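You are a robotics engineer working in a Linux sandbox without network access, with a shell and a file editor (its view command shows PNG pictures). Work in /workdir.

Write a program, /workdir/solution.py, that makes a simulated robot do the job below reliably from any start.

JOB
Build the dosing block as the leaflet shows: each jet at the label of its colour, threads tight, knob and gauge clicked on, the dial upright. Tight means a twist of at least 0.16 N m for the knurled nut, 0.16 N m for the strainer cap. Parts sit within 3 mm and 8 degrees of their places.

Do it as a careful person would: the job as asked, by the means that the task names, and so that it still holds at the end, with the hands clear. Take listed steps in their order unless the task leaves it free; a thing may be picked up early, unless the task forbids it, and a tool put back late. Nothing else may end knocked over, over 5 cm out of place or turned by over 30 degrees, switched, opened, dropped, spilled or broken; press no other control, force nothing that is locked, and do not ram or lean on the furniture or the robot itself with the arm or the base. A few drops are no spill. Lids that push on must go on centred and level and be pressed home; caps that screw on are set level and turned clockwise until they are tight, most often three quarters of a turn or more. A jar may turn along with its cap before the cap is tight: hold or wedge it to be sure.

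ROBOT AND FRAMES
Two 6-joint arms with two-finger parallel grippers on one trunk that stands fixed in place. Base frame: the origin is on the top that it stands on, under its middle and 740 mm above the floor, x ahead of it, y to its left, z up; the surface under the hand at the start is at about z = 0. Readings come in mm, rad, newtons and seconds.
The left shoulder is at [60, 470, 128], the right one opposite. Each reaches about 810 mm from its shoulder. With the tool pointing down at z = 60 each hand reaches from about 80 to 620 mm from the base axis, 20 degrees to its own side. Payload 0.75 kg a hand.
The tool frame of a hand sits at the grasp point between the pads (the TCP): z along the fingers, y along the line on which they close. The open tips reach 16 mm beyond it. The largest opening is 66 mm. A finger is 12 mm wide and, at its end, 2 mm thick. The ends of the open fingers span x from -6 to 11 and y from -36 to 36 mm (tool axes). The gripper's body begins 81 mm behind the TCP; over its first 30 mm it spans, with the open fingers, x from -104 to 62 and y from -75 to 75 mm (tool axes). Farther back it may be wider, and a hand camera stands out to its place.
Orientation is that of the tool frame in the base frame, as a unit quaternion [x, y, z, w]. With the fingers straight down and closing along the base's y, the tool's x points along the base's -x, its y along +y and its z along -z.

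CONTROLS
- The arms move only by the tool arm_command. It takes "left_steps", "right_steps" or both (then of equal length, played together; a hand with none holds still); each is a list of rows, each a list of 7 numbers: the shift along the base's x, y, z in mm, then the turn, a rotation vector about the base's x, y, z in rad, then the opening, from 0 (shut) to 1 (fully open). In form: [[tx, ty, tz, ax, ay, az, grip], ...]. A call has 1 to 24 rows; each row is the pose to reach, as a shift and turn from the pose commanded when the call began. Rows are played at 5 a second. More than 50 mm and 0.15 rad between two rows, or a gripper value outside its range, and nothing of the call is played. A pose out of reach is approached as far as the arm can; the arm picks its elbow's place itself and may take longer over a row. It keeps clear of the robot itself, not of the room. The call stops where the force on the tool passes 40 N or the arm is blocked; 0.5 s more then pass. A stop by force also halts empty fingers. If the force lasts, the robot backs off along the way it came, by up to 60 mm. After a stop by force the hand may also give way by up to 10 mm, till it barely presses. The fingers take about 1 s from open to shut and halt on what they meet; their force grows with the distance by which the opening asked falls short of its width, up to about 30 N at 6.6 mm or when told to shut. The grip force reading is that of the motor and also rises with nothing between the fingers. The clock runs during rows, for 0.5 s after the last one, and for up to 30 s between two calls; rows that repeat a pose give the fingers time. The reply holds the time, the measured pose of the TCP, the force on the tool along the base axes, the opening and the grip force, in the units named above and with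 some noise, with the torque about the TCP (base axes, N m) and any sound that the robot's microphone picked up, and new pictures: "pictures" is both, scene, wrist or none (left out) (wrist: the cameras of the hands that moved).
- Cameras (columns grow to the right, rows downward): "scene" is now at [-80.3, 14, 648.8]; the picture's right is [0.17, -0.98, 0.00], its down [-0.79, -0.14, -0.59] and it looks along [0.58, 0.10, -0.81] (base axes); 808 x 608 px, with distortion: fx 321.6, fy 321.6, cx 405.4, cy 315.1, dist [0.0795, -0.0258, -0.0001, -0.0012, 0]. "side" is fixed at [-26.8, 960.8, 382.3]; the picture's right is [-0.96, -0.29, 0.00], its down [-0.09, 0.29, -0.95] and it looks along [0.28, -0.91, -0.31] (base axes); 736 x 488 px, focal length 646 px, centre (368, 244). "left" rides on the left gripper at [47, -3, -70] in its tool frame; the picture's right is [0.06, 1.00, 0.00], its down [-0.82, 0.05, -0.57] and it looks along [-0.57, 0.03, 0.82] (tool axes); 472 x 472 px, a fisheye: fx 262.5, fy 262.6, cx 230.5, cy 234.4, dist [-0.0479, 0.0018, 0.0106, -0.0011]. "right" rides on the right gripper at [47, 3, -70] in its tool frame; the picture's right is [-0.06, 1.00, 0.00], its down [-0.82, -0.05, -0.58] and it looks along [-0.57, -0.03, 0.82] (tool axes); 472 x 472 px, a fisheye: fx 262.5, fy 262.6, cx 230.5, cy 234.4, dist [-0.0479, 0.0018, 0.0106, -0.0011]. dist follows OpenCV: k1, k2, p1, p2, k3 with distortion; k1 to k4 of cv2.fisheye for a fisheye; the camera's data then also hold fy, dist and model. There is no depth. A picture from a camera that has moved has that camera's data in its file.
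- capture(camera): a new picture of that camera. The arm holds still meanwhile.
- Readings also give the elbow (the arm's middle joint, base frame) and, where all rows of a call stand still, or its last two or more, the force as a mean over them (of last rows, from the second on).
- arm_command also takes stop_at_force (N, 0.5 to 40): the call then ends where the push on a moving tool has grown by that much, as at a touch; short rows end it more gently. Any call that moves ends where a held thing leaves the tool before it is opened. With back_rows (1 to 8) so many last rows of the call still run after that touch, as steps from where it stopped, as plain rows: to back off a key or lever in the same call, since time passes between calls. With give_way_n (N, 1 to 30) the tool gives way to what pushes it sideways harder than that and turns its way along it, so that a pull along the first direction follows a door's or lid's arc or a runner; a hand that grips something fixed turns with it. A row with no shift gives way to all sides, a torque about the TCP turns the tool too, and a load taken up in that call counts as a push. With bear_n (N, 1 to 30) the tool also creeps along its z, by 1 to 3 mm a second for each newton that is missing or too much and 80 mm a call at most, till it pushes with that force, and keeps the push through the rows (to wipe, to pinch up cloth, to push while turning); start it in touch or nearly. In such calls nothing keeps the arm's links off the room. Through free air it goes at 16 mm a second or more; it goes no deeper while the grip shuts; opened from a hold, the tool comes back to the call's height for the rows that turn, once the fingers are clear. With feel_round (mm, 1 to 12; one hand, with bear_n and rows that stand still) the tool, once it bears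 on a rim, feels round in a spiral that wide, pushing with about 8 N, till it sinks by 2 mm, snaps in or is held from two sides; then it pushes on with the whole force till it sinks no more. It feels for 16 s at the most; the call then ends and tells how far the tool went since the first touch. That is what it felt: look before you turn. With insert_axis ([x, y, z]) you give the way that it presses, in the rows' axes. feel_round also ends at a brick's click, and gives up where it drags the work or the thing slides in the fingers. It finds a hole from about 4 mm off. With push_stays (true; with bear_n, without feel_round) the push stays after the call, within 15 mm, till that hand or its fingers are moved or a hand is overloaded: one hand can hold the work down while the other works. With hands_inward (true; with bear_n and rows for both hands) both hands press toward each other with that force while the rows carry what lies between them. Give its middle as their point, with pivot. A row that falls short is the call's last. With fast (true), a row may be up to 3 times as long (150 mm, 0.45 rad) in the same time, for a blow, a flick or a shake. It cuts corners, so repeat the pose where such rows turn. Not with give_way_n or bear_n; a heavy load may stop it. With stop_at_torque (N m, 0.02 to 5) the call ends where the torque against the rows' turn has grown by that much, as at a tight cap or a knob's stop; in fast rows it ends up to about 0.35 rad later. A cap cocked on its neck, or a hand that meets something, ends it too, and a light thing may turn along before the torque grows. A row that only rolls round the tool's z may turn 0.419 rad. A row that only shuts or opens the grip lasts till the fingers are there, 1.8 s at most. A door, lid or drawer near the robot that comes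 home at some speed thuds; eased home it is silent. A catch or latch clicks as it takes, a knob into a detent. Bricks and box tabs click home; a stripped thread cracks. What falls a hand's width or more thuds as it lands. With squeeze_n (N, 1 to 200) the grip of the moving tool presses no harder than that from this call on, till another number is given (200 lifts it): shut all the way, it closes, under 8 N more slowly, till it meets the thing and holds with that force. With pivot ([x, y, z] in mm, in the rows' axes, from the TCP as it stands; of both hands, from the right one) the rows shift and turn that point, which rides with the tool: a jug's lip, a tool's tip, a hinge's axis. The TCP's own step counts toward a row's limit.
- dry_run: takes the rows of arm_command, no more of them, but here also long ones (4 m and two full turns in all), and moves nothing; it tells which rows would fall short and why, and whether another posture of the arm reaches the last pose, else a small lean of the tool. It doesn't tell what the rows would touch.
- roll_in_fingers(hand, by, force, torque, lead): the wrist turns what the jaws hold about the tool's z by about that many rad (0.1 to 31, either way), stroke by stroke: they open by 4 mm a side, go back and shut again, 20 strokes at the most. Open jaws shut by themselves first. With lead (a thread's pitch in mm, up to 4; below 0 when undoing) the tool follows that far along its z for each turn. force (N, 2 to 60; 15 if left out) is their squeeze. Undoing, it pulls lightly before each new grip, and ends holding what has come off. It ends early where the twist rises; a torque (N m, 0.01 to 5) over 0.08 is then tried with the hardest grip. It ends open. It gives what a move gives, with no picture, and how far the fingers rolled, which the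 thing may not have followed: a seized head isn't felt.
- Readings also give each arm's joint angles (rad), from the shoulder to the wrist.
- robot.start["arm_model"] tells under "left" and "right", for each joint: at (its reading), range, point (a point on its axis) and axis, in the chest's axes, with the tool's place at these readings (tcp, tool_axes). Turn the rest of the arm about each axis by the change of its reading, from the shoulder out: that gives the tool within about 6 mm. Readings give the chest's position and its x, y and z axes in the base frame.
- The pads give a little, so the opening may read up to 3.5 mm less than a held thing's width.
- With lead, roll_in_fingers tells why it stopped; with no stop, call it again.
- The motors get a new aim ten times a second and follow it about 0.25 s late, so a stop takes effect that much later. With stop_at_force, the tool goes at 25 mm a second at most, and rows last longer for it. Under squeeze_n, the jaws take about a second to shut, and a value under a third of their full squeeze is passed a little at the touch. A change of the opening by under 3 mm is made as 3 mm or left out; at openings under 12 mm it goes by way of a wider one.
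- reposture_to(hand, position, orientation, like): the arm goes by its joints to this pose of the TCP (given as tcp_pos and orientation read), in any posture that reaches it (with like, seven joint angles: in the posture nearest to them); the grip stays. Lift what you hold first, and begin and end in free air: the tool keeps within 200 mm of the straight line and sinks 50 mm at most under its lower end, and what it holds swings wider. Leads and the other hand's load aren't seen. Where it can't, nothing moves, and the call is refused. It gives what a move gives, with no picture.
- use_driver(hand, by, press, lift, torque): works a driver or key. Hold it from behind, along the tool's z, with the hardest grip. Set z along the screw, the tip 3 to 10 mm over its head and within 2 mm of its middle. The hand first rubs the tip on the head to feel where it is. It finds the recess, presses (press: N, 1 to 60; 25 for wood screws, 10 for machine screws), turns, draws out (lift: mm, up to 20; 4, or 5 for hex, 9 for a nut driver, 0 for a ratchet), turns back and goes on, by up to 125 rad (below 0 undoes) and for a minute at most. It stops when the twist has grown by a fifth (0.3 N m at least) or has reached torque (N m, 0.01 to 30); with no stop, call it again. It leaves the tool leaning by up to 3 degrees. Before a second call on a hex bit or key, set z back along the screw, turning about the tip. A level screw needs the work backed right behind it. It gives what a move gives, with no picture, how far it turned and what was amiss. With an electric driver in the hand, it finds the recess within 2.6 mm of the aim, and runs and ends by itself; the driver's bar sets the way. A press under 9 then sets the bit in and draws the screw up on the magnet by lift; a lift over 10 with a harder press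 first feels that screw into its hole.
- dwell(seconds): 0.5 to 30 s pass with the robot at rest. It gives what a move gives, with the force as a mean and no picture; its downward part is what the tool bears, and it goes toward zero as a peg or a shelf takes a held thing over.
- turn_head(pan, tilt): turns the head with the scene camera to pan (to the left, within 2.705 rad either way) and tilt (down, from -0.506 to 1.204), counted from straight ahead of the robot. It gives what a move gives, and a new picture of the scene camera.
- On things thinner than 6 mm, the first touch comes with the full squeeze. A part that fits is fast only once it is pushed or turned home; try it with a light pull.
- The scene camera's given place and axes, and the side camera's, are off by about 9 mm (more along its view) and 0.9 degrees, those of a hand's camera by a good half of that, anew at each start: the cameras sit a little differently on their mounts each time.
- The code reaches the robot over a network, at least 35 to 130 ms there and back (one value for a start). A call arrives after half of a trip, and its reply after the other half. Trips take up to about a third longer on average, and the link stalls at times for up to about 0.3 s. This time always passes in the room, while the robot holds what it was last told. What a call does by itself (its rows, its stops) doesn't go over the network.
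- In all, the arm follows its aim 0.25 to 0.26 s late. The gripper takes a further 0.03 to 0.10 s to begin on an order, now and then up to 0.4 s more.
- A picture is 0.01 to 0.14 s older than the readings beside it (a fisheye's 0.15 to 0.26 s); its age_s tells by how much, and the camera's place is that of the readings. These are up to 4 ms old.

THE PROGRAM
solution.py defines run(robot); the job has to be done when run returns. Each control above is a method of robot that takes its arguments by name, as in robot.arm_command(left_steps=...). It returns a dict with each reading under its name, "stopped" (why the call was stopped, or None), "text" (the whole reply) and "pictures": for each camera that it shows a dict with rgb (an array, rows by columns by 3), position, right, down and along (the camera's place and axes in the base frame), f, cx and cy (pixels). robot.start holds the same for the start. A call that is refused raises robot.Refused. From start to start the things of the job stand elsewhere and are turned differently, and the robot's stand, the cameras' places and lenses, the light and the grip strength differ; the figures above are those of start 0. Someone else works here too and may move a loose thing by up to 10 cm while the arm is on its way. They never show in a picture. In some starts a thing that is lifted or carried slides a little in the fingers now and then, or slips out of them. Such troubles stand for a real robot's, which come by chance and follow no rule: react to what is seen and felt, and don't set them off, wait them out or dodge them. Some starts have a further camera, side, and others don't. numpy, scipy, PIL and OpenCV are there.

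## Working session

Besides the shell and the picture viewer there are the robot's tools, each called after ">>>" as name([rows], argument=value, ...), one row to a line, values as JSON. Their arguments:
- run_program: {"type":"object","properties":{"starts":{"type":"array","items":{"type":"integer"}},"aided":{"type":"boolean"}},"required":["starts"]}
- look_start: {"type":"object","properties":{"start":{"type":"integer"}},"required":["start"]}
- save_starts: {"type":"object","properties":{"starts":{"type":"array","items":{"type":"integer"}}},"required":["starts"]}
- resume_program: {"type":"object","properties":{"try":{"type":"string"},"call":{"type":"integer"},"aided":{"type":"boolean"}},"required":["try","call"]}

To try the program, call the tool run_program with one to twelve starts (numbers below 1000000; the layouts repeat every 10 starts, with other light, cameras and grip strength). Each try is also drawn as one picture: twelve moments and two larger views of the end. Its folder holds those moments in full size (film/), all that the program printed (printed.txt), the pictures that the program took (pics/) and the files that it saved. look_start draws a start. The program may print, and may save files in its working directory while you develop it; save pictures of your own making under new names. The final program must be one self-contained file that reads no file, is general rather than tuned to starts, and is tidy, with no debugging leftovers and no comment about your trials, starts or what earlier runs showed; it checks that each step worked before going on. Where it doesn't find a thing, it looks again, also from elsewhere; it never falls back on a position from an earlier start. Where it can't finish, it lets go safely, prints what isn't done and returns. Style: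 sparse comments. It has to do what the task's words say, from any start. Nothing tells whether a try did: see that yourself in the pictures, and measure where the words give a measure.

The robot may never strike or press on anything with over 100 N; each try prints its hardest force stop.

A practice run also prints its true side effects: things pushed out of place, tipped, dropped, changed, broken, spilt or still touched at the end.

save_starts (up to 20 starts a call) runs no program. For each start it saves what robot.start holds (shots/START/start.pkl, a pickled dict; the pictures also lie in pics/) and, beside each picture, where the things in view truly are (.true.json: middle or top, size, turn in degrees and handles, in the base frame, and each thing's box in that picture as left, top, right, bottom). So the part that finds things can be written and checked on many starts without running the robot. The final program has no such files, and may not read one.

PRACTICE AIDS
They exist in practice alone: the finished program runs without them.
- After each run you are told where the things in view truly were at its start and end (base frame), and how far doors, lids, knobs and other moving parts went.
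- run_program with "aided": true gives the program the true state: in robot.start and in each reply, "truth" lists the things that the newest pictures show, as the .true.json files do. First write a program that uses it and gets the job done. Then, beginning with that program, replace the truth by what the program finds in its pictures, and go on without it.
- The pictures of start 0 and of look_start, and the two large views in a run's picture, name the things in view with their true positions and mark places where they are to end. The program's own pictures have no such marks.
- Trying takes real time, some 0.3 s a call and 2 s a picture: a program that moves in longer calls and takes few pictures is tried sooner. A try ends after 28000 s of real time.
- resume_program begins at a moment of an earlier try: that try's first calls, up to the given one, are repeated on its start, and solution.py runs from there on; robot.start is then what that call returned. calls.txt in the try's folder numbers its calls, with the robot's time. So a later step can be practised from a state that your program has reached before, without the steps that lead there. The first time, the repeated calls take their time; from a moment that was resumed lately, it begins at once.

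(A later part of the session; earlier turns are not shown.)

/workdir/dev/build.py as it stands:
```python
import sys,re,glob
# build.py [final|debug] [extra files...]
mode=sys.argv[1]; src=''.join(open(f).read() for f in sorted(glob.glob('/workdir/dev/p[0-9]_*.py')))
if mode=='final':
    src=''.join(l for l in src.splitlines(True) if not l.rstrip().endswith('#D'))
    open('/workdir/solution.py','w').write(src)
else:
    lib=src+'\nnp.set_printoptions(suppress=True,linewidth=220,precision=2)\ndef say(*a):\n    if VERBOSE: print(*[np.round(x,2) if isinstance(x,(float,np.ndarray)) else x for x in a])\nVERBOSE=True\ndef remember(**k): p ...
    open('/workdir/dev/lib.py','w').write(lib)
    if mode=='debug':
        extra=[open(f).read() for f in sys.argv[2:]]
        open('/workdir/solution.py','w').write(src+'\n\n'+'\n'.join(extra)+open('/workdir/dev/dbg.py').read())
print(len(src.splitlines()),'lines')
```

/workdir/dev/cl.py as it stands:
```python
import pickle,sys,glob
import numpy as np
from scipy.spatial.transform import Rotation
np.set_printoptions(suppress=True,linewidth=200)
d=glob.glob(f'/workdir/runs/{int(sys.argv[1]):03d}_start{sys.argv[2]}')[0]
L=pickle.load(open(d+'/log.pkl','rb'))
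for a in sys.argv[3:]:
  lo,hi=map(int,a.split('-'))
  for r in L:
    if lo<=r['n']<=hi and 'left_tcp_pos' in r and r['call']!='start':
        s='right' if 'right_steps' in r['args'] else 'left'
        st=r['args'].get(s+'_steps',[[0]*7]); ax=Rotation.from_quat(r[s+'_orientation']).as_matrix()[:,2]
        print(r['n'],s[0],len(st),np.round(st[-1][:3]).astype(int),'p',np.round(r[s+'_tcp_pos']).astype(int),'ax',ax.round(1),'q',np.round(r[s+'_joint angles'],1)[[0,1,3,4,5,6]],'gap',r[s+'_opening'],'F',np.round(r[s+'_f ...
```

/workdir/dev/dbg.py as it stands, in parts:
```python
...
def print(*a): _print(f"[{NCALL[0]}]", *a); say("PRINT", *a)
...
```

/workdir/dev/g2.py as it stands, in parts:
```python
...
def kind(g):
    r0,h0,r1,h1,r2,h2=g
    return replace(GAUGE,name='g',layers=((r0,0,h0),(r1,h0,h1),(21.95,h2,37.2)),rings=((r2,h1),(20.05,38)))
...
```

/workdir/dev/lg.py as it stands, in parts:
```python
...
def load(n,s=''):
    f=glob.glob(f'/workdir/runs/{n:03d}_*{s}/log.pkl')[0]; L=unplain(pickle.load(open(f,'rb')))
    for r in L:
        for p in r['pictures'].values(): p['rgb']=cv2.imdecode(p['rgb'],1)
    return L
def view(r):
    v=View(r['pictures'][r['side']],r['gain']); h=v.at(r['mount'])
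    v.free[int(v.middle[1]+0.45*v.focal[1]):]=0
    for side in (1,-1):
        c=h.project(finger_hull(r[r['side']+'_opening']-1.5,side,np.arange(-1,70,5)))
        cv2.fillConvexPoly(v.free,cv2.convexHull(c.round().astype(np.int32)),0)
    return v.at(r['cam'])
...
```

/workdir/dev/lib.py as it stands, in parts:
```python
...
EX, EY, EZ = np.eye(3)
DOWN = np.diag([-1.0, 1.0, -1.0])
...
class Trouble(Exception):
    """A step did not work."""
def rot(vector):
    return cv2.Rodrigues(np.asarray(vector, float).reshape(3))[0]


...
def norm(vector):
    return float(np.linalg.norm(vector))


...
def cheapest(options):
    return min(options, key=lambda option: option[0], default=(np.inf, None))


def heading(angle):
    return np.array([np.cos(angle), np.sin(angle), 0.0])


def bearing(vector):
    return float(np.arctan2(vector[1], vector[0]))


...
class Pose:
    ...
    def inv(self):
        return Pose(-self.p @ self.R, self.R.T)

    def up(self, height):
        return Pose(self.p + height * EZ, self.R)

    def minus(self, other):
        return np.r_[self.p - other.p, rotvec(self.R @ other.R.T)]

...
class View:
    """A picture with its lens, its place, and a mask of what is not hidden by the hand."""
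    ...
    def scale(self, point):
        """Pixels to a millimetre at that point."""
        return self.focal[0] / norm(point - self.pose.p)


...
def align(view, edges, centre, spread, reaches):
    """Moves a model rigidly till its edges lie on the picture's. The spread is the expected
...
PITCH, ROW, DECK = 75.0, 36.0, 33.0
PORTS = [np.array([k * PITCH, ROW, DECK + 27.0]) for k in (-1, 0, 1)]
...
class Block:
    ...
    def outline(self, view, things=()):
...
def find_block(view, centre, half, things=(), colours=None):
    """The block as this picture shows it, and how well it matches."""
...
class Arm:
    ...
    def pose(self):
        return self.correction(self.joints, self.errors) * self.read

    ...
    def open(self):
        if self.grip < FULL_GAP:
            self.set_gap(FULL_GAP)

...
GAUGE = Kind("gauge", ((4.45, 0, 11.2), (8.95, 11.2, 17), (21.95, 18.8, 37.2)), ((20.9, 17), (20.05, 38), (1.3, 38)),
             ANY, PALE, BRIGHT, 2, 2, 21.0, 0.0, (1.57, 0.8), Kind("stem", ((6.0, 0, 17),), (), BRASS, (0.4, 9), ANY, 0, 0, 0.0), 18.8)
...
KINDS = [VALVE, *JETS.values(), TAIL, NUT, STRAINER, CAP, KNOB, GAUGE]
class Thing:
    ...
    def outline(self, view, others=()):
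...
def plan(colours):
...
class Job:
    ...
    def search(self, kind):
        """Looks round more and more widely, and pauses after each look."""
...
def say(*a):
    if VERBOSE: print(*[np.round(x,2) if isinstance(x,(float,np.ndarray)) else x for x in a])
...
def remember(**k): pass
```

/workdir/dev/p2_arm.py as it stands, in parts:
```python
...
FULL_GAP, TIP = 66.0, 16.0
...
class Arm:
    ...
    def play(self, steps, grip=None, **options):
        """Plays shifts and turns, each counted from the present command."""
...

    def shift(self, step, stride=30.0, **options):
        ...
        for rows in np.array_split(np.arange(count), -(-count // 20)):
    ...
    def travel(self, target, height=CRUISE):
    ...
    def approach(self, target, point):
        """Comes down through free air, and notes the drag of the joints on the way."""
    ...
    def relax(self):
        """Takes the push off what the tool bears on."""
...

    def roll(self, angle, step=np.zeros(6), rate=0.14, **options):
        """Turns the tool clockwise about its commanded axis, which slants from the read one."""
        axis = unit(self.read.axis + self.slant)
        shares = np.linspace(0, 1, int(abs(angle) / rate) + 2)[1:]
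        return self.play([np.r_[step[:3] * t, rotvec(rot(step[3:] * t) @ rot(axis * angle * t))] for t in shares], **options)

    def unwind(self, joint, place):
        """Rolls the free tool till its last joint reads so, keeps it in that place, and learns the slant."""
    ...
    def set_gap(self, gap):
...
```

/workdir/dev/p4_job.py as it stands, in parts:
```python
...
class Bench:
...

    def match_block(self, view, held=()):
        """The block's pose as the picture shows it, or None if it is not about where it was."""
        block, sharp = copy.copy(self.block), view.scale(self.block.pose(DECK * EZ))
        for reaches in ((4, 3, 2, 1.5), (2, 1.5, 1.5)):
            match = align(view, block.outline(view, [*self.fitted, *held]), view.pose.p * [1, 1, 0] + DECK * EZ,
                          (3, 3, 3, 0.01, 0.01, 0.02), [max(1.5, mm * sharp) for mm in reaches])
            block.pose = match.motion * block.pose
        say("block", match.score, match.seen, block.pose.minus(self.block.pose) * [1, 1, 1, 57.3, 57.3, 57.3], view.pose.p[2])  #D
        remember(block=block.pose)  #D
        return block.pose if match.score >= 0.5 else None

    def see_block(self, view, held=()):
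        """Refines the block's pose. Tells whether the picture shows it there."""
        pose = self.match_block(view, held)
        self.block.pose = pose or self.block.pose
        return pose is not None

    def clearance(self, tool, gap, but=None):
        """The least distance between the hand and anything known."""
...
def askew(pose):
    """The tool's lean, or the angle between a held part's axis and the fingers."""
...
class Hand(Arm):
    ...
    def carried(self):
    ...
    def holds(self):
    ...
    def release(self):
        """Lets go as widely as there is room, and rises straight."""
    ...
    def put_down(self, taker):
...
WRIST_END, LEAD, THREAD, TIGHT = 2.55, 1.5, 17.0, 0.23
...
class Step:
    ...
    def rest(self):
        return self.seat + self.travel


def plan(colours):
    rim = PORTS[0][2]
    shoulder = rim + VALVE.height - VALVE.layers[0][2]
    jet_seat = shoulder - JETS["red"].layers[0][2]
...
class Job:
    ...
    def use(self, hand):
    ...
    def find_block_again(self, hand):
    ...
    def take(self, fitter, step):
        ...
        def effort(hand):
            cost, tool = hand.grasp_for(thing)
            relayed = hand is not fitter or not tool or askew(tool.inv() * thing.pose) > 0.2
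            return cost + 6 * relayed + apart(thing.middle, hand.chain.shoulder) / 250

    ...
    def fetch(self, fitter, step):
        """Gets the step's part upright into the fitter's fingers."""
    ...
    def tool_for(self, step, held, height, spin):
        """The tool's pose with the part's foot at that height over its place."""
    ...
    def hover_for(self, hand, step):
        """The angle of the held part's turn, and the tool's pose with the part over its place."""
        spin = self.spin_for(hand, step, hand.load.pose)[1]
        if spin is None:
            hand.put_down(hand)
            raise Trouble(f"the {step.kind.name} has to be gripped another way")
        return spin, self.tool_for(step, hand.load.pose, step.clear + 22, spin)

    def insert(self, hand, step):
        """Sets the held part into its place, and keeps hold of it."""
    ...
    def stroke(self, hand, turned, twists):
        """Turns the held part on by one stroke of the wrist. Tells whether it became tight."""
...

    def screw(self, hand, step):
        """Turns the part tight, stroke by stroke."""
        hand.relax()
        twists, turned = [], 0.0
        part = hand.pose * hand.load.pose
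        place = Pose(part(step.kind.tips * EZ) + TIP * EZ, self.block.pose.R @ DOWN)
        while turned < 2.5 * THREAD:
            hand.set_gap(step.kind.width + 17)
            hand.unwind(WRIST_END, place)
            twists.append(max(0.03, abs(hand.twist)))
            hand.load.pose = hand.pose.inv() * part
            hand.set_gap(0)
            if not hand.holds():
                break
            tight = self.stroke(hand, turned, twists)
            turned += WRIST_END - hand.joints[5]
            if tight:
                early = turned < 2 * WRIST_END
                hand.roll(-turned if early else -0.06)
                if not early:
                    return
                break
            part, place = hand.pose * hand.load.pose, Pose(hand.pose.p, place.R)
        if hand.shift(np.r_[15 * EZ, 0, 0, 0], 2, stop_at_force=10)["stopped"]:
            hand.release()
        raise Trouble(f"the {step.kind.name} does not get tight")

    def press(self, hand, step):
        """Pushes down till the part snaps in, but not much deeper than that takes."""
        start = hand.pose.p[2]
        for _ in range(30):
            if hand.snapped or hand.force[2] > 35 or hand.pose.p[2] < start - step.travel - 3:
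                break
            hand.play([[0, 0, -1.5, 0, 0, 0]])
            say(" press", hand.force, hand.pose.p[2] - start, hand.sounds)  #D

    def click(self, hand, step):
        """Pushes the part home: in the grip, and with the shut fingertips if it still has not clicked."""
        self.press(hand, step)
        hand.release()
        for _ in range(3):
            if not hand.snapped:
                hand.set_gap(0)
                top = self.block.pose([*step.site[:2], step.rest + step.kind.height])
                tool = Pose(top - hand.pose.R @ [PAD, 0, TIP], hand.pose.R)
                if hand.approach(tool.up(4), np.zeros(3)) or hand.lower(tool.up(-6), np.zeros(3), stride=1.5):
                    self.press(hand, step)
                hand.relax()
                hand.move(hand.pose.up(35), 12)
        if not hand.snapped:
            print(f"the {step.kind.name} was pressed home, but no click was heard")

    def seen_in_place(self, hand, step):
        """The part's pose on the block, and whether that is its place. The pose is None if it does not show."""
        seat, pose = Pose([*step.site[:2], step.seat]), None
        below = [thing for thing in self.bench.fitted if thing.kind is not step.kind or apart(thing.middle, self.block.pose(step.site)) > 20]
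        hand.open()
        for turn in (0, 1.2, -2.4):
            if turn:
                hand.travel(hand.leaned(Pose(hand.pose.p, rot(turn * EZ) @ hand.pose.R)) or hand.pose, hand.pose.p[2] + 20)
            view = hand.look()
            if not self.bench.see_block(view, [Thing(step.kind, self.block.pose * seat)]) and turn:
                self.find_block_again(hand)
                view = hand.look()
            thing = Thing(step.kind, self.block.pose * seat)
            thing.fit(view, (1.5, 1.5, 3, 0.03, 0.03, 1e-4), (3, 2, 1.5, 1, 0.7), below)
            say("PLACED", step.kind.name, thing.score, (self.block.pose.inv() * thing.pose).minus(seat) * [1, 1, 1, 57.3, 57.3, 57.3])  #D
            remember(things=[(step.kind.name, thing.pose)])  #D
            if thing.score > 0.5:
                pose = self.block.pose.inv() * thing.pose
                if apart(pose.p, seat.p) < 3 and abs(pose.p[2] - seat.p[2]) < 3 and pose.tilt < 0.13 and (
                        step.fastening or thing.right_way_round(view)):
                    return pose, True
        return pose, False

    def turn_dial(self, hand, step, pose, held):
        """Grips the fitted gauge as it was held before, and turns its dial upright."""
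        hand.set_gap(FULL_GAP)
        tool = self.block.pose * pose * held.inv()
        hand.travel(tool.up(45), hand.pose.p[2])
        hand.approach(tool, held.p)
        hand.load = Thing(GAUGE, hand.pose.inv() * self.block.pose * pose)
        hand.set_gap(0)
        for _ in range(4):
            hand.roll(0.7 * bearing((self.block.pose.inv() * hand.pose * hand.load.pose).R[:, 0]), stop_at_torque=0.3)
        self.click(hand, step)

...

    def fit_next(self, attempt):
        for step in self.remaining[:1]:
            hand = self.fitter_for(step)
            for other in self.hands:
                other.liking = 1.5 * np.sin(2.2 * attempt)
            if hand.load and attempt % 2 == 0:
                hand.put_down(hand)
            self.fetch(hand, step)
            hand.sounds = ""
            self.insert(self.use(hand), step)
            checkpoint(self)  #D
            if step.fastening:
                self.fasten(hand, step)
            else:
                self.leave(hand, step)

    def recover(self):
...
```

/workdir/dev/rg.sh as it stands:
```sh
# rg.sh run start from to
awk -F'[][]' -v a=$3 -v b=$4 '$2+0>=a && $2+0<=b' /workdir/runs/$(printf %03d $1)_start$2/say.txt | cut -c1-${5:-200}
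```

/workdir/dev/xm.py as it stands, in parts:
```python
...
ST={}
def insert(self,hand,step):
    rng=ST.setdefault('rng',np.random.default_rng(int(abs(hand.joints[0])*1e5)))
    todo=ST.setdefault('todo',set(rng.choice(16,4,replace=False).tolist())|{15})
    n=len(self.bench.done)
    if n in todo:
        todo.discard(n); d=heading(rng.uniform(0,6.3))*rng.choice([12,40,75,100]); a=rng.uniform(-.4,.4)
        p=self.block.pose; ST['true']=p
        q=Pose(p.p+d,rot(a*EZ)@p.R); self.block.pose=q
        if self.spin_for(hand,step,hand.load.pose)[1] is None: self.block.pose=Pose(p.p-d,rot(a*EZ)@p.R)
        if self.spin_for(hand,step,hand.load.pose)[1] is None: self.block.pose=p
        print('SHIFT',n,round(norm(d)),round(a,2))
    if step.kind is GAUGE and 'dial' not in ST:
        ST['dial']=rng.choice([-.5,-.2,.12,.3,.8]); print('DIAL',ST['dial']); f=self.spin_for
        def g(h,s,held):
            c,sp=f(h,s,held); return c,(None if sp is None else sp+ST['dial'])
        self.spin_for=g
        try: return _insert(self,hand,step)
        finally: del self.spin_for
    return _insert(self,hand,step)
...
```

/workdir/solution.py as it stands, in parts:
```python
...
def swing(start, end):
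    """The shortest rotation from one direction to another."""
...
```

```bash
cd /workdir/dev; bash rg.sh 31 1031 1268 1340 170 | grep -E "seen|gripped|PRINT|held|put down" | head -14; bash rg.sh 31 56 1236 1262 170 | grep -E "seen|gripped|PRINT|held" ; python - <<'E'
import glob,re,numpy as np,collections
Z=collections.defaultdict(list); S=[]
for f in glob.glob('/workdir/runs/0[23][39]_start*/say.txt')+glob.glob('/workdir/runs/031_start*/say.txt'):
    T=[]
    for l in open(f):
        m=re.search(r'PLACED (\w+ ?\w*?) (0\.\d+|1\.0) \[(.*)\]',l)
        if m and float(m[2])>.5: Z[m[1].split()[-1]].append([float(m[2])]+[float(x) for x in m[3].split()])
        m=re.search(r' turn (\S+) (\S+) \[(.*?)\] (\S+)',l)
        if m: T.append((float(m[1]),float(m[4]),float(m[3].split()[2])))
        m=re.search(r'tight .* turned (\S+) foot (\S+)',l)
        if m:
            f1=[t for t in T if t[0]<5.3]; S.append((float(m[1]),max(t[1] for t in f1)-f1[0][1],f1[0][2],f1[0][1]-float(m[2]))); T=[]
for k,v in Z.items():
    v=np.array(v); print(k,len(v),'score',np.percentile(v[:,0],[0,5]),'z',np.percentile(v[:,3],[0,5,50,95,100]).round(1),'xy',np.percentile(np.hypot(v[:,1],v[:,2]),[50,95,100]).round(1))
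S=np.array(S); a=S[:,0]>20
print(len(S),a.sum(),'rise',np.percentile(S[a,1],[0,50,100]),np.percentile(S[~a,1],[0,50,90,100]),'F0',np.percentile(S[a,2],[0,50,100]),np.percentile(S[~a,2],[0,10,50,100]),'drop',np.percentile(S[:,3],[0,1,5,50,100]))
E
```

```text
[1270] seen flow knob [ 177.66 -115.9     2.47] 0.88 0.79 0.0
[1273] seen flow knob [ 177.81 -115.8     2.41] 0.81 0.9 0.0
[1281] gripped 36.3 [ 3.22 -0.5  23.22] short -2.13
[1281] PRINT attempt 1: the fingers missed the flow knob
[1288] seen flow knob [ 178.69 -116.56    2.56] 0.83 0.78 0.0
[1291] seen flow knob [ 178.57 -116.45    2.12] 0.89 0.88 -0.0
[1299] gripped 35.5 [ 4.32 -1.16 25.08] short -0.12
[1300] PRINT SHIFT 15 40 -0.16
[1313] held [0.2, 0.2, 0.24, 0.29, 0.14, 0.2, 0.16, 0.23, 0.21] [10.03 -0.15 28.34] moved [ 5.72 -0.15  3.27 -0.05 -0.35  0.  ] axis [ -8.59  -0.05 -56.65]
[1319] held [0.21, 0.16, 0.25, 0.24, 0.18, 0.23, 0.18, 0.34, 0.21] [15.83 -1.05 29.52] moved [ 5.79 -0.89  1.18  0.21 22.05  0.04] axis [-29.23   0.13 -49.28]
[1334] put down [230.76 141.61   6.73] [-0.28  0.47 57.3 ]
[1334] PRINT attempt 2: the flow knob has shifted in the fingers
[1339] seen flow knob [225.24 143.52   1.41] 0.9 0.84 -0.0
[1242] seen flow knob [ 158.79 -156.65    2.38] 0.18 0.79 0.0
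[1249] gripped 0.0 [ 2.66  0.08 22.64] short -0.36
[1249] PRINT attempt 1: the fingers missed the flow knob
[1255] seen flow knob [ 149.39 -101.7     1.97] 0.91 0.83 0.0
[1261] seen flow knob [ 149.13 -101.51    2.53] 0.4 0.77 -0.0
valve 75 score [0.78  0.857] z [0.3 0.5 1.2 1.8 2.5] xy [0.4 0.7 1.1]
jet 75 score [0.65 0.73] z [-2.2 -1.9  0.   1.5  1.7] xy [0.5 1.5 2.3]
tail 75 score [0.51  0.604] z [-0.5 -0.   0.9  2.3  5. ] xy [1.  1.6 2.9]
nut 70 score [0.6    0.6445] z [-2.2  0.1  1.2  2.1  3.4] xy [0.3 1.  1.3]
strainer 23 score [0.57  0.653] z [0.2 0.4 1.3 2.2 2.7] xy [0.9 1.6 1.9]
cap 25 score [0.7   0.702] z [-1.9  1.   1.4  5.5  6.3] xy [0.4 1.3 1.4]
gauge 40 score [0.78   0.9195] z [-1.6 -1.2 -0.6  0.5  0.7] xy [1.1 1.5 1.9]
knob 20 score [0.71  0.729] z [0.9 0.9 1.5 2.  2.2] xy [0.5 0.6 0.8]
92 21 rise [0.  2.6 6.8] [0.   0.   0.82 2.75] F0 [-4.7 -0.5  3.3] [-8.3 -4.9 -0.1  8.9] drop [-8.55   -3.3812 -1.2     2.565   9.    ]
```

```bash
cd /workdir/dev; python sh3.py 31 1031:1273,1291,1313,1339; python cl.py 31 1031 1276-1282 1296-1301 | cut -c1-150
```

```text
1276 l 2 [ -1   1 -14] p [ 183 -117   34] ax [-0.  -0.2 -1. ] q [ 1.4  0.9  0.8  0.   1.3 -0.5] gap 47.6 F [ 2 -4  3]  
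1277 l 1 [ 0  0 -5] p [ 183 -117   29] ax [-0.  -0.2 -1. ] q [ 1.3  0.9  0.8  0.   1.3 -0.5] gap 47.6 F [ 0 -4  3]  
1278 l 1 [ 0  0 -2] p [ 183 -117   27] ax [-0.  -0.2 -1. ] q [ 1.3  0.9  0.8  0.   1.3 -0.5] gap 47.6 F [0 3 3]  
1279 l 1 [ 0  0 -1] p [ 184 -117   27] ax [-0.  -0.2 -1. ] q [ 1.3  0.9  0.8  0.   1.3 -0.5] gap 47.6 F [-1  3  4]  
1280 l 1 [ 0  0 -1] p [ 184 -116   23] ax [-0.  -0.2 -1. ] q [ 1.3  0.9  0.8  0.   1.3 -0.5] gap 47.6 F [-3 12  0]  
1281 l 3 [0 0 0] p [ 187 -115   22] ax [-0.  -0.2 -1. ] q [ 1.3  0.9  0.8  0.   1.3 -0.5] gap 36.3 F [-2 12  2]  
1282 l 3 [0 0 0] p [ 186 -116   21] ax [-0.  -0.2 -1. ] q [ 1.3  0.9  0.8  0.   1.3 -0.5] gap 48.4 F [ 2 -7  2]  
1296 l 1 [ 1  0 -2] p [ 184 -118   27] ax [-0.  -0.2 -1. ] q [ 1.3  0.9  0.8  0.   1.3 -0.5] gap 42.1 F [-4 15  2]  
1297 l 1 [ 0  0 -1] p [ 185 -118   27] ax [-0.  -0.2 -1. ] q [ 1.3  0.9  0.8  0.1  1.3 -0.5] gap 42.1 F [0 1 4]  
1298 l 1 [-1  0 -1] p [ 185 -118   25] ax [-0.  -0.2 -1. ] q [ 1.3  0.9  0.8  0.1  1.3 -0.5] gap 42.1 F [ 2 -4  4]  
1299 l 3 [0 0 0] p [ 186 -118   25] ax [-0.  -0.2 -1. ] q [ 1.3  0.9  0.8  0.1  1.3 -0.5] gap 35.5 F [-2  8  3]  
1300 l 4 [-1  0 45] p [ 185 -113   49] ax [-0.  -0.1 -1. ] q [ 1.3  0.9  0.7  0.   1.4 -0.5] gap 35.1 F [-1  6 -6]  
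1301 l 5 [ -4   0 128] p [ 178 -119  167] ax [ 0.  -0.3 -1. ] q [ 1.4  0.8  0.6  0.1  1.5 -0.5] gap 35.1 F [ 0 -4 -7]  
```

View /tmp/a.png

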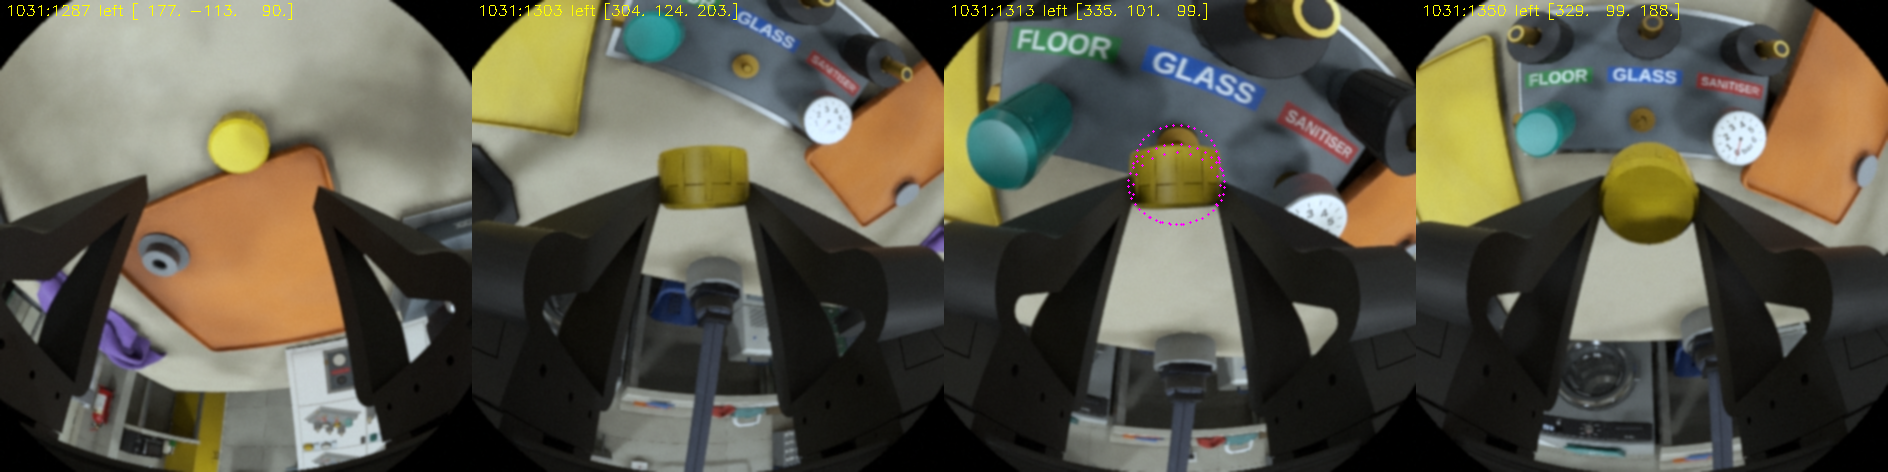

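```bash
cd /workdir/dev; python build.py lib; cat > t8.py <<'E'
from lg import *
import lib,re; lib.VERBOSE=False
from multiprocessing import Pool
cv2.setNumThreads(1)
def fit(view,block,occ,stages):
    b=copy.copy(block); sharp=view.scale(b.pose(DECK*EZ))
    for spread,reaches in stages:
        m=align(view,b.outline(view,occ(b)),view.pose.p*[1,1,0]+DECK*EZ,spread,[max(1.5,mm*sharp) for mm in reaches]); b.pose=m.motion*b.pose
    return m.score,b
S=(3,3,3,.01,.01,.02); NARROW=[(S,(4,3,2,1.5)),(S,(2,1.5,1.5))]
def one(st):
    L=load(31,f'start{st}'); cp=[(int(a),int(b)) for a,b in re.findall(r'\[(\d+)\] checkpoint (\d+)',open(f'/workdir/runs/031_start{st}/say.txt').read())]
    sc={int(a):float(b) for a,b in re.findall(r'\[(\d+)\] block (\S+)',open(f'/workdir/runs/031_start{st}/say.txt').read())}
    _,B=find_block(View(L[0]['pictures']['scene']),np.array([300.,0,0]),260); steps=plan(B.colours); rng=np.random.default_rng(st); out=[]
    for r in L:
        if 'block' in r and 'cam' in r and sc.get(r['n'],0)>.72:
            N=max([b for a,b in cp if a<=r['n']],default=0); v=view(r); true=r['block']
            held=[Thing([k for k in KINDS if k.name==n][0],p) for n,p in r.get('things',[])]
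            occ=lambda b:[Thing(s.kind,b.pose*Pose([*s.site[:2],s.seat])) for s in steps[:N]]+held
            d=rng.uniform(4,25); b=Block(Pose(true.p+d*heading(rng.uniform(0,6.3)),rot(rng.uniform(-.12,.12)*EZ)@true.R),B.colours)
            err=lambda b:max(norm((b.pose(p)-true(p))[:2]) for p in PORTS)
            s1,b1=fit(v,b,occ,NARROW)
            s2,b2=fit(v,b,occ,[((10,10,1,.003,.003,.08),(14,12,9,7,5))]+NARROW)
            s3,b3=find_block(v,b.pose.p,60,occ(b),B.colours)
            if b3 is not None:
                b3.pose=Pose([*b3.pose.p[:2],true.p[2]],rot(bearing(b3.pose.R[:,0])*EZ)); s3,b3=fit(v,b3,occ,NARROW)
            out.append((d,s1,err(b1),s2,err(b2),s3,err(b3) if b3 else 99,sc[r['n']]))
    return out
A=np.array(sum(Pool(2).map(one,[43,55,56,1031]),[])); np.save('/tmp/mb.npy',A); print(len(A))
for i,n in ((1,'narrow'),(3,'wide'),(5,'find')):
    g=A[:,i+1]<2.5; print(n,'good',g.sum(),np.percentile(A[g,i],[0,5,50]),'bad top',np.sort(A[~g,i])[-10:],A[~g][np.argsort(A[~g,i])[-5:],i+1])
E
export OMP_NUM_THREADS=1 OPENBLAS_NUM_THREADS=1; timeout 500 python t8.py
```

```text
1832 lines
203
narrow good 16 [0.61 0.72 0.84] bad top [0.46 0.46 0.48 0.48 0.49 0.49 0.52 0.54 0.56 0.58] [11.02 12.48  5.21  9.42 11.09]
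wide good 131 [0.72 0.79 0.87] bad top [0.43 0.44 0.44 0.44 0.45 0.47 0.49 0.51 0.53 0.58] [15.89 20.09 13.28 13.44 12.94]
find good 153 [0.75 0.79 0.87] bad top [0.1  0.11 0.11 0.11 0.43 0.44 0.51 0.66 0.68 0.69] [13.08  4.43  7.8   2.99  3.32]
```

```bash
cd /workdir/dev; python - <<'E'
s=open('p4_job.py').read()
old=s[s.index("    def match_block(self, view, held=()):"):s.index("    def see_block(self")]
new='''    def match_block(self, view, held=()):
        """The block's pose as the picture shows it, or None if it is not about where it was."""
        sharp, close, options = view.scale(self.block.pose(DECK * EZ)), (3, 3, 3, 0.01, 0.01, 0.02), []
        for wide in ([], [((10, 10, 1, 0.003, 0.003, 0.08), (14, 12, 9, 7, 5))]):
            block = copy.copy(self.block)
            for spread, reaches in [*wide, (close, (4, 3, 2, 1.5)), (close, (2, 1.5, 1.5))]:
                match = align(view, block.outline(view, [*self.fitted, *held]), view.pose.p * [1, 1, 0] + DECK * EZ,
                              spread, [max(1.5, mm * sharp) for mm in reaches])
                block.pose = match.motion * block.pose
            say("block", match.score, match.seen, block.pose.minus(self.block.pose) * [1, 1, 1, 57.3, 57.3, 57.3], view.pose.p[2])  #D
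            remember(block=block.pose)  #D
            if match.score > 0.62:
                options.append((-match.score, block.pose))
            if match.score > 0.78:
                break
        return cheapest(options)[1]

'''
s=s.replace(old,new)
s=s.replace("relayed = hand is not fitter or not tool or askew(tool.inv() * thing.pose) > 0.2","relayed = hand is not fitter or not tool or askew(tool.inv() * thing.pose) > 0.1 + thing.pose.tilt * (thing.pose.tilt < 0.2)")
s=s.replace("relayed = hand is not fitter or not tool or askew(tool.inv() * thing.pose) > 0.1 + thing.pose.tilt * (thing.pose.tilt < 0.2)","relayed = hand is not fitter or not tool or askew(tool) > 0.1 or thing.pose.tilt > 0.2")

old=s[s.index("    def screw(self, hand, step):"):s.index("    def press(self")]
new='''    def screw(self, hand, step, turned):
        """Turns the part tight, stroke by stroke. A stroke that jams too early is taken back."""
        hand.relax()
        twists, part = [], hand.carried.pose
        start = place = Pose(part(step.kind.tips * EZ) + TIP * EZ, self.block.pose.R @ DOWN)
        for _ in range(9):
            hand.set_gap(step.kind.width + 17)
            hand.unwind(WRIST_END, place)
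            twists.append(max(0.03, abs(hand.twist)))
            hand.load.pose = hand.pose.inv() * Pose(place(TIP * EZ) - step.kind.tips * EZ, part.R)
            hand.set_gap(0)
            if not hand.holds():
                break
            hand.bear(2.0 if turned else 5.0)
            tight = self.stroke(hand, turned, twists)
            angle = WRIST_END - hand.joints[5]
            if tight and turned + angle > THREAD:
                hand.roll(-0.06)
                return
            if tight:
                say("JAM", turned, angle)  #D
                hand.roll(-angle, np.r_[LEAD * angle / (2 * np.pi) * EZ, 0, 0, 0])
            else:
                turned += angle
            place = Pose(start.p + np.clip(hand.pose.p - start.p, [-1.5, -1.5, -7], [1.5, 1.5, 0]), start.R)
        if not hand.shift(np.r_[15 * EZ, 0, 0, 0], 2, stop_at_force=10)["stopped"]:
            raise Trouble(f"the {step.kind.name} does not take on its thread")
        print(f"the {step.kind.name} is on its thread, but did not get tight as it should")

'''
s=s.replace(old,new)
s=s.replace('''        if not hand.snapped:
            print(f"the {step.kind.name} was pressed home, but no click was heard")

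''','''
''')
s=s.replace("abs(pose.p[2] - seat.p[2]) < 3 and","-3 < pose.p[2] - seat.p[2] < 3.7 and")
old=s[s.index("    def turn_dial(self"):s.index("    def fit_next(self")]
new='''    def grip_again(self, hand, step, pose, held):
        """Grips the part on the block as it was held before. A gauge's dial is then turned upright."""
        hand.set_gap(step.kind.width + 17)
        tool = self.tool_for(step, held, pose.p[2], bearing(pose.R[:, 0]))
        hand.travel(tool.up(45), hand.pose.p[2])
        hand.approach(tool, held.p)
        hand.relax()
        hand.load = Thing(step.kind, hand.pose.inv() * self.block.pose * pose)
        hand.set_gap(0)
        for _ in range(4 * (step.kind is GAUGE)):
            hand.roll(0.7 * bearing((self.block.pose.inv() * hand.carried.pose).R[:, 0]), stop_at_torque=0.3)

    def misplaced(self, step, pose):
        """Notes where to look for a part that did not stay in its place."""
        self.bench.hints.append((step.kind, self.block.pose(step.site)))
        if pose is not None:
            self.bench.loose.append(Thing(step.kind, self.block.pose * pose, 1.0))
        return Trouble(f"the {step.kind.name} does not sit in its place")

    def fasten(self, hand, step):
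        """Screws or clicks the part on, and does so again till the pictures show it rightly in its place."""
        held, screwed = hand.load.pose, step.fastening == "screw"
        spin = bearing((self.block.pose.inv() * hand.carried.pose).R[:, 0])
        for again in range(4):
            if screwed:
                self.screw(hand, step, THREAD * bool(again))
            self.bench.done.append((step, Pose([*step.site[:2], step.seat])))
            if screwed:
                hand.release()
            else:
                self.click(hand, step)
            pose, placed = self.seen_in_place(hand, step)
            fast = screwed or hand.snapped
            right = placed and (step.kind is not GAUGE or abs(bearing(pose.R[:, 0])) < 0.06)
            if right or fast and (pose is None or again == 3):
                break
            self.bench.done.pop()
            if not fast and not placed or again == 3:
                raise self.misplaced(step, pose)
            self.grip_again(hand, step, pose if step.kind is GAUGE else Pose(pose.p, rot(spin * EZ)), held)
        if not fast:
            print(f"the {step.kind.name} was pressed home, but no click was heard")
        if not right:
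            print(f"the {step.kind.name} is fast, but the pictures do not confirm its place")

    def leave(self, hand, step):
        """Lets go of a part that sits loosely, and checks it."""
        hand.release()
        pose, placed = self.seen_in_place(hand, step)
        if not placed:
            raise self.misplaced(step, pose)
        self.bench.done.append((step, pose))

'''
s=s.replace(old,new)
s=s.replace('''                hand.put_down(hand)
            self.fetch(hand, step)
''','''                hand.put_down(hand)
            if attempt % 4 == 2:
                self.find_block_again(self.use(hand))
            self.fetch(hand, step)
''')
open('p4_job.py','w').write(s)
s=open('p2_arm.py').read()
s=s.replace('''    def roll(self, angle''','''    def bear(self, push):
        """Sets the tool to push down with about this force."""
        for _ in range(5):
            if self.force[2] > push - 1.5:
                break
            self.play([[0, 0, -np.clip((push - self.force[2]) / 3, 0.8, 2.5), 0, 0, 0]])

    def roll(self, angle''')
open('p2_arm.py','w').write(s)
E
python build.py lib; bash rg.sh 31 55 1285 1335 150 | grep -v "  lower" | head -20;  grep -h "PLACED gauge" /workdir/runs/031_start*/say.txt | cut -c1-100
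```

```text
1860 lines
[1290] block 0.99 0.66 [-0.18  0.23 -0.14 -0.1  -0.01 -0.02] 193.98
[1290] PLACED gauge 0.95 [ 0.22  1.04 -0.51  0.87 -0.64 12.26]
[1300] STOPPED stopped in row 2 (left hand): the torque grew by the amount asked; the commanded pose is now the measured one
[1301] STOPPED stopped in row 1 (left hand): the torque grew by the amount asked; the commanded pose is now the measured one
[1302] STOPPED stopped in row 1 (left hand): the torque grew by the amount asked; the commanded pose is now the measured one
[1303] STOPPED stopped in row 1 (left hand): the torque grew by the amount asked; the commanded pose is now the measured one
[1309] block 0.97 0.67 [ 0.12 -0.47  0.09 -0.06 -0.13 -0.02] 196.53
[1309] PLACED gauge 0.95 [ 0.71  0.89 -0.73  0.68 -1.19  6.63]
[1318] STOPPED stopped in row 1 (left hand): the torque grew by the amount asked; the commanded pose is now the measured one
[1327] block 0.98 0.66 [-0.29  0.58 -0.09  0.4   0.11 -0.01] 194.58
[1327] PLACED gauge 0.95 [ 1.32  0.41 -1.04  0.56 -1.64 -0.33]
[1327] checkpoint 15
[1331]  observed [('flow knob', 176, -99, 11, 0.84, 0.0)]
[1332] seen flow knob [175.71 -99.25   0.73] 0.32 0.89 -0.0
[1204] PLACED gauge 0.96 [-0.99  0.96 -0.53  1.53 -0.82 45.94]
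[1224] PLACED gauge 0.95 [-1.56  1.06 -0.02  2.12 -0.09 46.9 ]
[1243] PLACED gauge 0.96 [-1.04  0.98 -0.43  1.62 -0.45 46.62]
[1262] PLACED gauge 0.96 [-1.04  1.09 -0.38  1.8  -0.3  46.76]
[1251] PLACED gauge 0.95 [  1.25   0.26  -0.52   0.62  -1.27 -28.62]
[1269] PLACED gauge 0.95 [  1.04   0.14  -0.64   0.45  -1.05 -28.59]
[1300] PLACED gauge 0.92 [ 0.16  0.81 -0.58  1.05 -0.51 -0.29]
[1154] PLACED gauge 0.94 [-0.47  1.29 -0.11  1.74  0.15 17.34]
[1173] PLACED gauge 0.94 [ 0.11  0.95 -0.47  1.14 -0.44 12.55]
[1192] PLACED gauge 0.94 [ 0.15  0.72 -0.58  1.07 -0.39  7.24]
[1209] PLACED gauge 0.94 [ 0.05  1.22  0.08  1.59 -0.34 -0.12]
[1183] PLACED gauge 0.95 [  1.07  -0.03  -0.67   0.13  -1.48 -28.74]
[1200] PLACED gauge 0.95 [  1.31   0.01  -1.18   0.41  -1.61 -29.1 ]
[1218] PLACED gauge 0.94 [  1.27   0.1   -1.04   0.58  -1.54 -28.11]
[1235] PLACED gauge 0.94 [  1.49  -0.12  -1.55   0.37  -1.64 -27.96]
[1272] PLACED gauge 0.95 [ 0.54  0.92 -1.03  0.75 -0.91 17.12]
[1290] PLACED gauge 0.95 [ 0.22  1.04 -0.51  0.87 -0.64 12.26]
[1309] PLACED gauge 0.95 [ 0.71  0.89 -0.73  0.68 -1.19  6.63]
[1327] PLACED gauge 0.95 [ 1.32  0.41 -1.04  0.56 -1.64 -0.33]
[1181] PLACED gauge 0.95 [ 0.52  0.75 -0.92  0.34 -1.35 17.33]
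[1199] PLACED gauge 0.96 [ 0.55  0.63 -0.84  0.34 -1.23 14.96]
[1217] PLACED gauge 0.95 [ 0.64  0.84 -0.92  0.67 -1.39  9.78]
[1235] PLACED gauge 0.95 [ 0.85  0.43 -0.93  0.11 -1.4   1.94]
```

```bash
cd /workdir/dev; grep -h "PLACED gauge" /workdir/runs/02[39]_start*/say.txt | tr -d '[]' | awk '{printf "%s ",$NF}'; echo; python - <<'E'
s=open('p4_job.py').read()
old=s[s.index("    def grip_again(self"):s.index("    def leave(self")]
new='''    def misplaced(self, step, pose):
        """Notes where to look for a part that does not sit rightly."""
        self.bench.hints.append((step.kind, self.block.pose(step.site)))
        if pose is not None:
            self.bench.loose.append(Thing(step.kind, self.block.pose * pose, 1.0))
        return Trouble(f"the {step.kind.name} does not sit rightly in its place")

    def tighten(self, hand, step):
        """Screws the part on, and goes on with that if the pictures show it out of its place."""
        for again in range(3):
            self.screw(hand, step, THREAD * bool(again))
            self.bench.done.append((step, step.place))
            hand.release()
            pose, placed = self.seen_in_place(hand, step)
            if placed or pose is None or again == 2:
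                break
            self.bench.done.pop()
            part = self.block.pose * Pose([*step.site[:2], pose.p[2]])
            hand.set_gap(step.kind.width + 17)
            hand.approach(Pose(part((step.kind.tips + TIP) * EZ), swing(hand.pose.axis, -EZ) @ hand.pose.R), np.zeros(3))
            hand.load = Thing(step.kind, hand.pose.inv() * part)
        if not placed:
            print(f"the pictures do not confirm the {step.kind.name}'s place")

    def clip_on(self, hand, step):
        """Clicks the part on. If it then sits wrongly, it counts as loose, to be taken off and set anew."""
        self.bench.done.append((step, step.place))
        self.click(hand, step)
        pose, placed = self.seen_in_place(hand, step)
        placed = placed and (step.kind is not GAUGE or abs(bearing(pose.R[:, 0])) < 0.11)
        if not placed and (pose is not None or not hand.snapped):
            self.bench.done.pop()
            raise self.misplaced(step, pose)
        if not placed:
            print(f"the pictures do not confirm the {step.kind.name}'s place")
        if not hand.snapped:
            print(f"the {step.kind.name} was pressed home, but no click was heard")

'''
s=s.replace(old,new)
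s=s.replace('''            if step.fastening:
                self.fasten(hand, step)
            else:
                self.leave(hand, step)
''','''            {"screw": self.tighten, "click": self.clip_on, None: self.leave}[step.fastening](hand, step)
''')
s=s.replace('''        return self.seat + self.travel
''','''        return self.seat + self.travel

    @property
    def place(self):
        return Pose([*self.site[:2], self.seat])
''')
s=s.replace("seat, pose = Pose([*step.site[:2], step.seat]), None","seat, pose = step.place, None")
open('p4_job.py','w').write(s)
E
cat >> xm.py <<'E'
_stroke=Job.stroke
def stroke(self,hand,turned,twists):
    rng=ST['rng']; n=len(self.bench.done); k=ST.setdefault(('jam',n),[rng.choice(['none','early','late'],p=[.4,.35,.25]),rng.integers(0,3)])
    if k[0]=='early' and turned>=k[1]*5:
        k[0]='none'; print('FAKE JAM',round(turned,1)); hand.roll(rng.uniform(.5,2.5)); return True
    if k[0]=='late':
        k[0]='none'; print('FAKE TIGHT'); ST['fake']=True; hand.roll(.5); return True
    return _stroke(self,hand,turned,twists)
_screw=Job.screw
def screw(self,hand,step,turned):
    k=ST.setdefault(('jam',len(self.bench.done)),[ST['rng'].choice(['none','early','late'],p=[.4,.35,.25]),ST['rng'].integers(0,3)])
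    return _screw(self,hand,step,THREAD if k[0]=='late' else turned)
Job.stroke=stroke; Job.screw=screw
E
sed -i "s/rng.choice(\[12,40,75,100\])/rng.choice([7,12,12,18,40,90])/; s/a=rng.uniform(-.4,.4)/a=rng.uniform(-.4,.4)*norm(d)\/90/; s/rng.choice(\[-.5,-.2,.12,.3,.8\])/rng.choice([-.5,-.2,.3])/" xm.py
python build.py debug xm.py; python -c "import ast;ast.parse(open('/workdir/solution.py').read())"
```

```text
0.51 0.14 -0.09 -1.44 0.06 -0.63 -6.4 -0.04 0.41 -0.12 -0.14 -0.15 -1.05 -0.16 1.45 -0.42 0.1 
1854 lines
```

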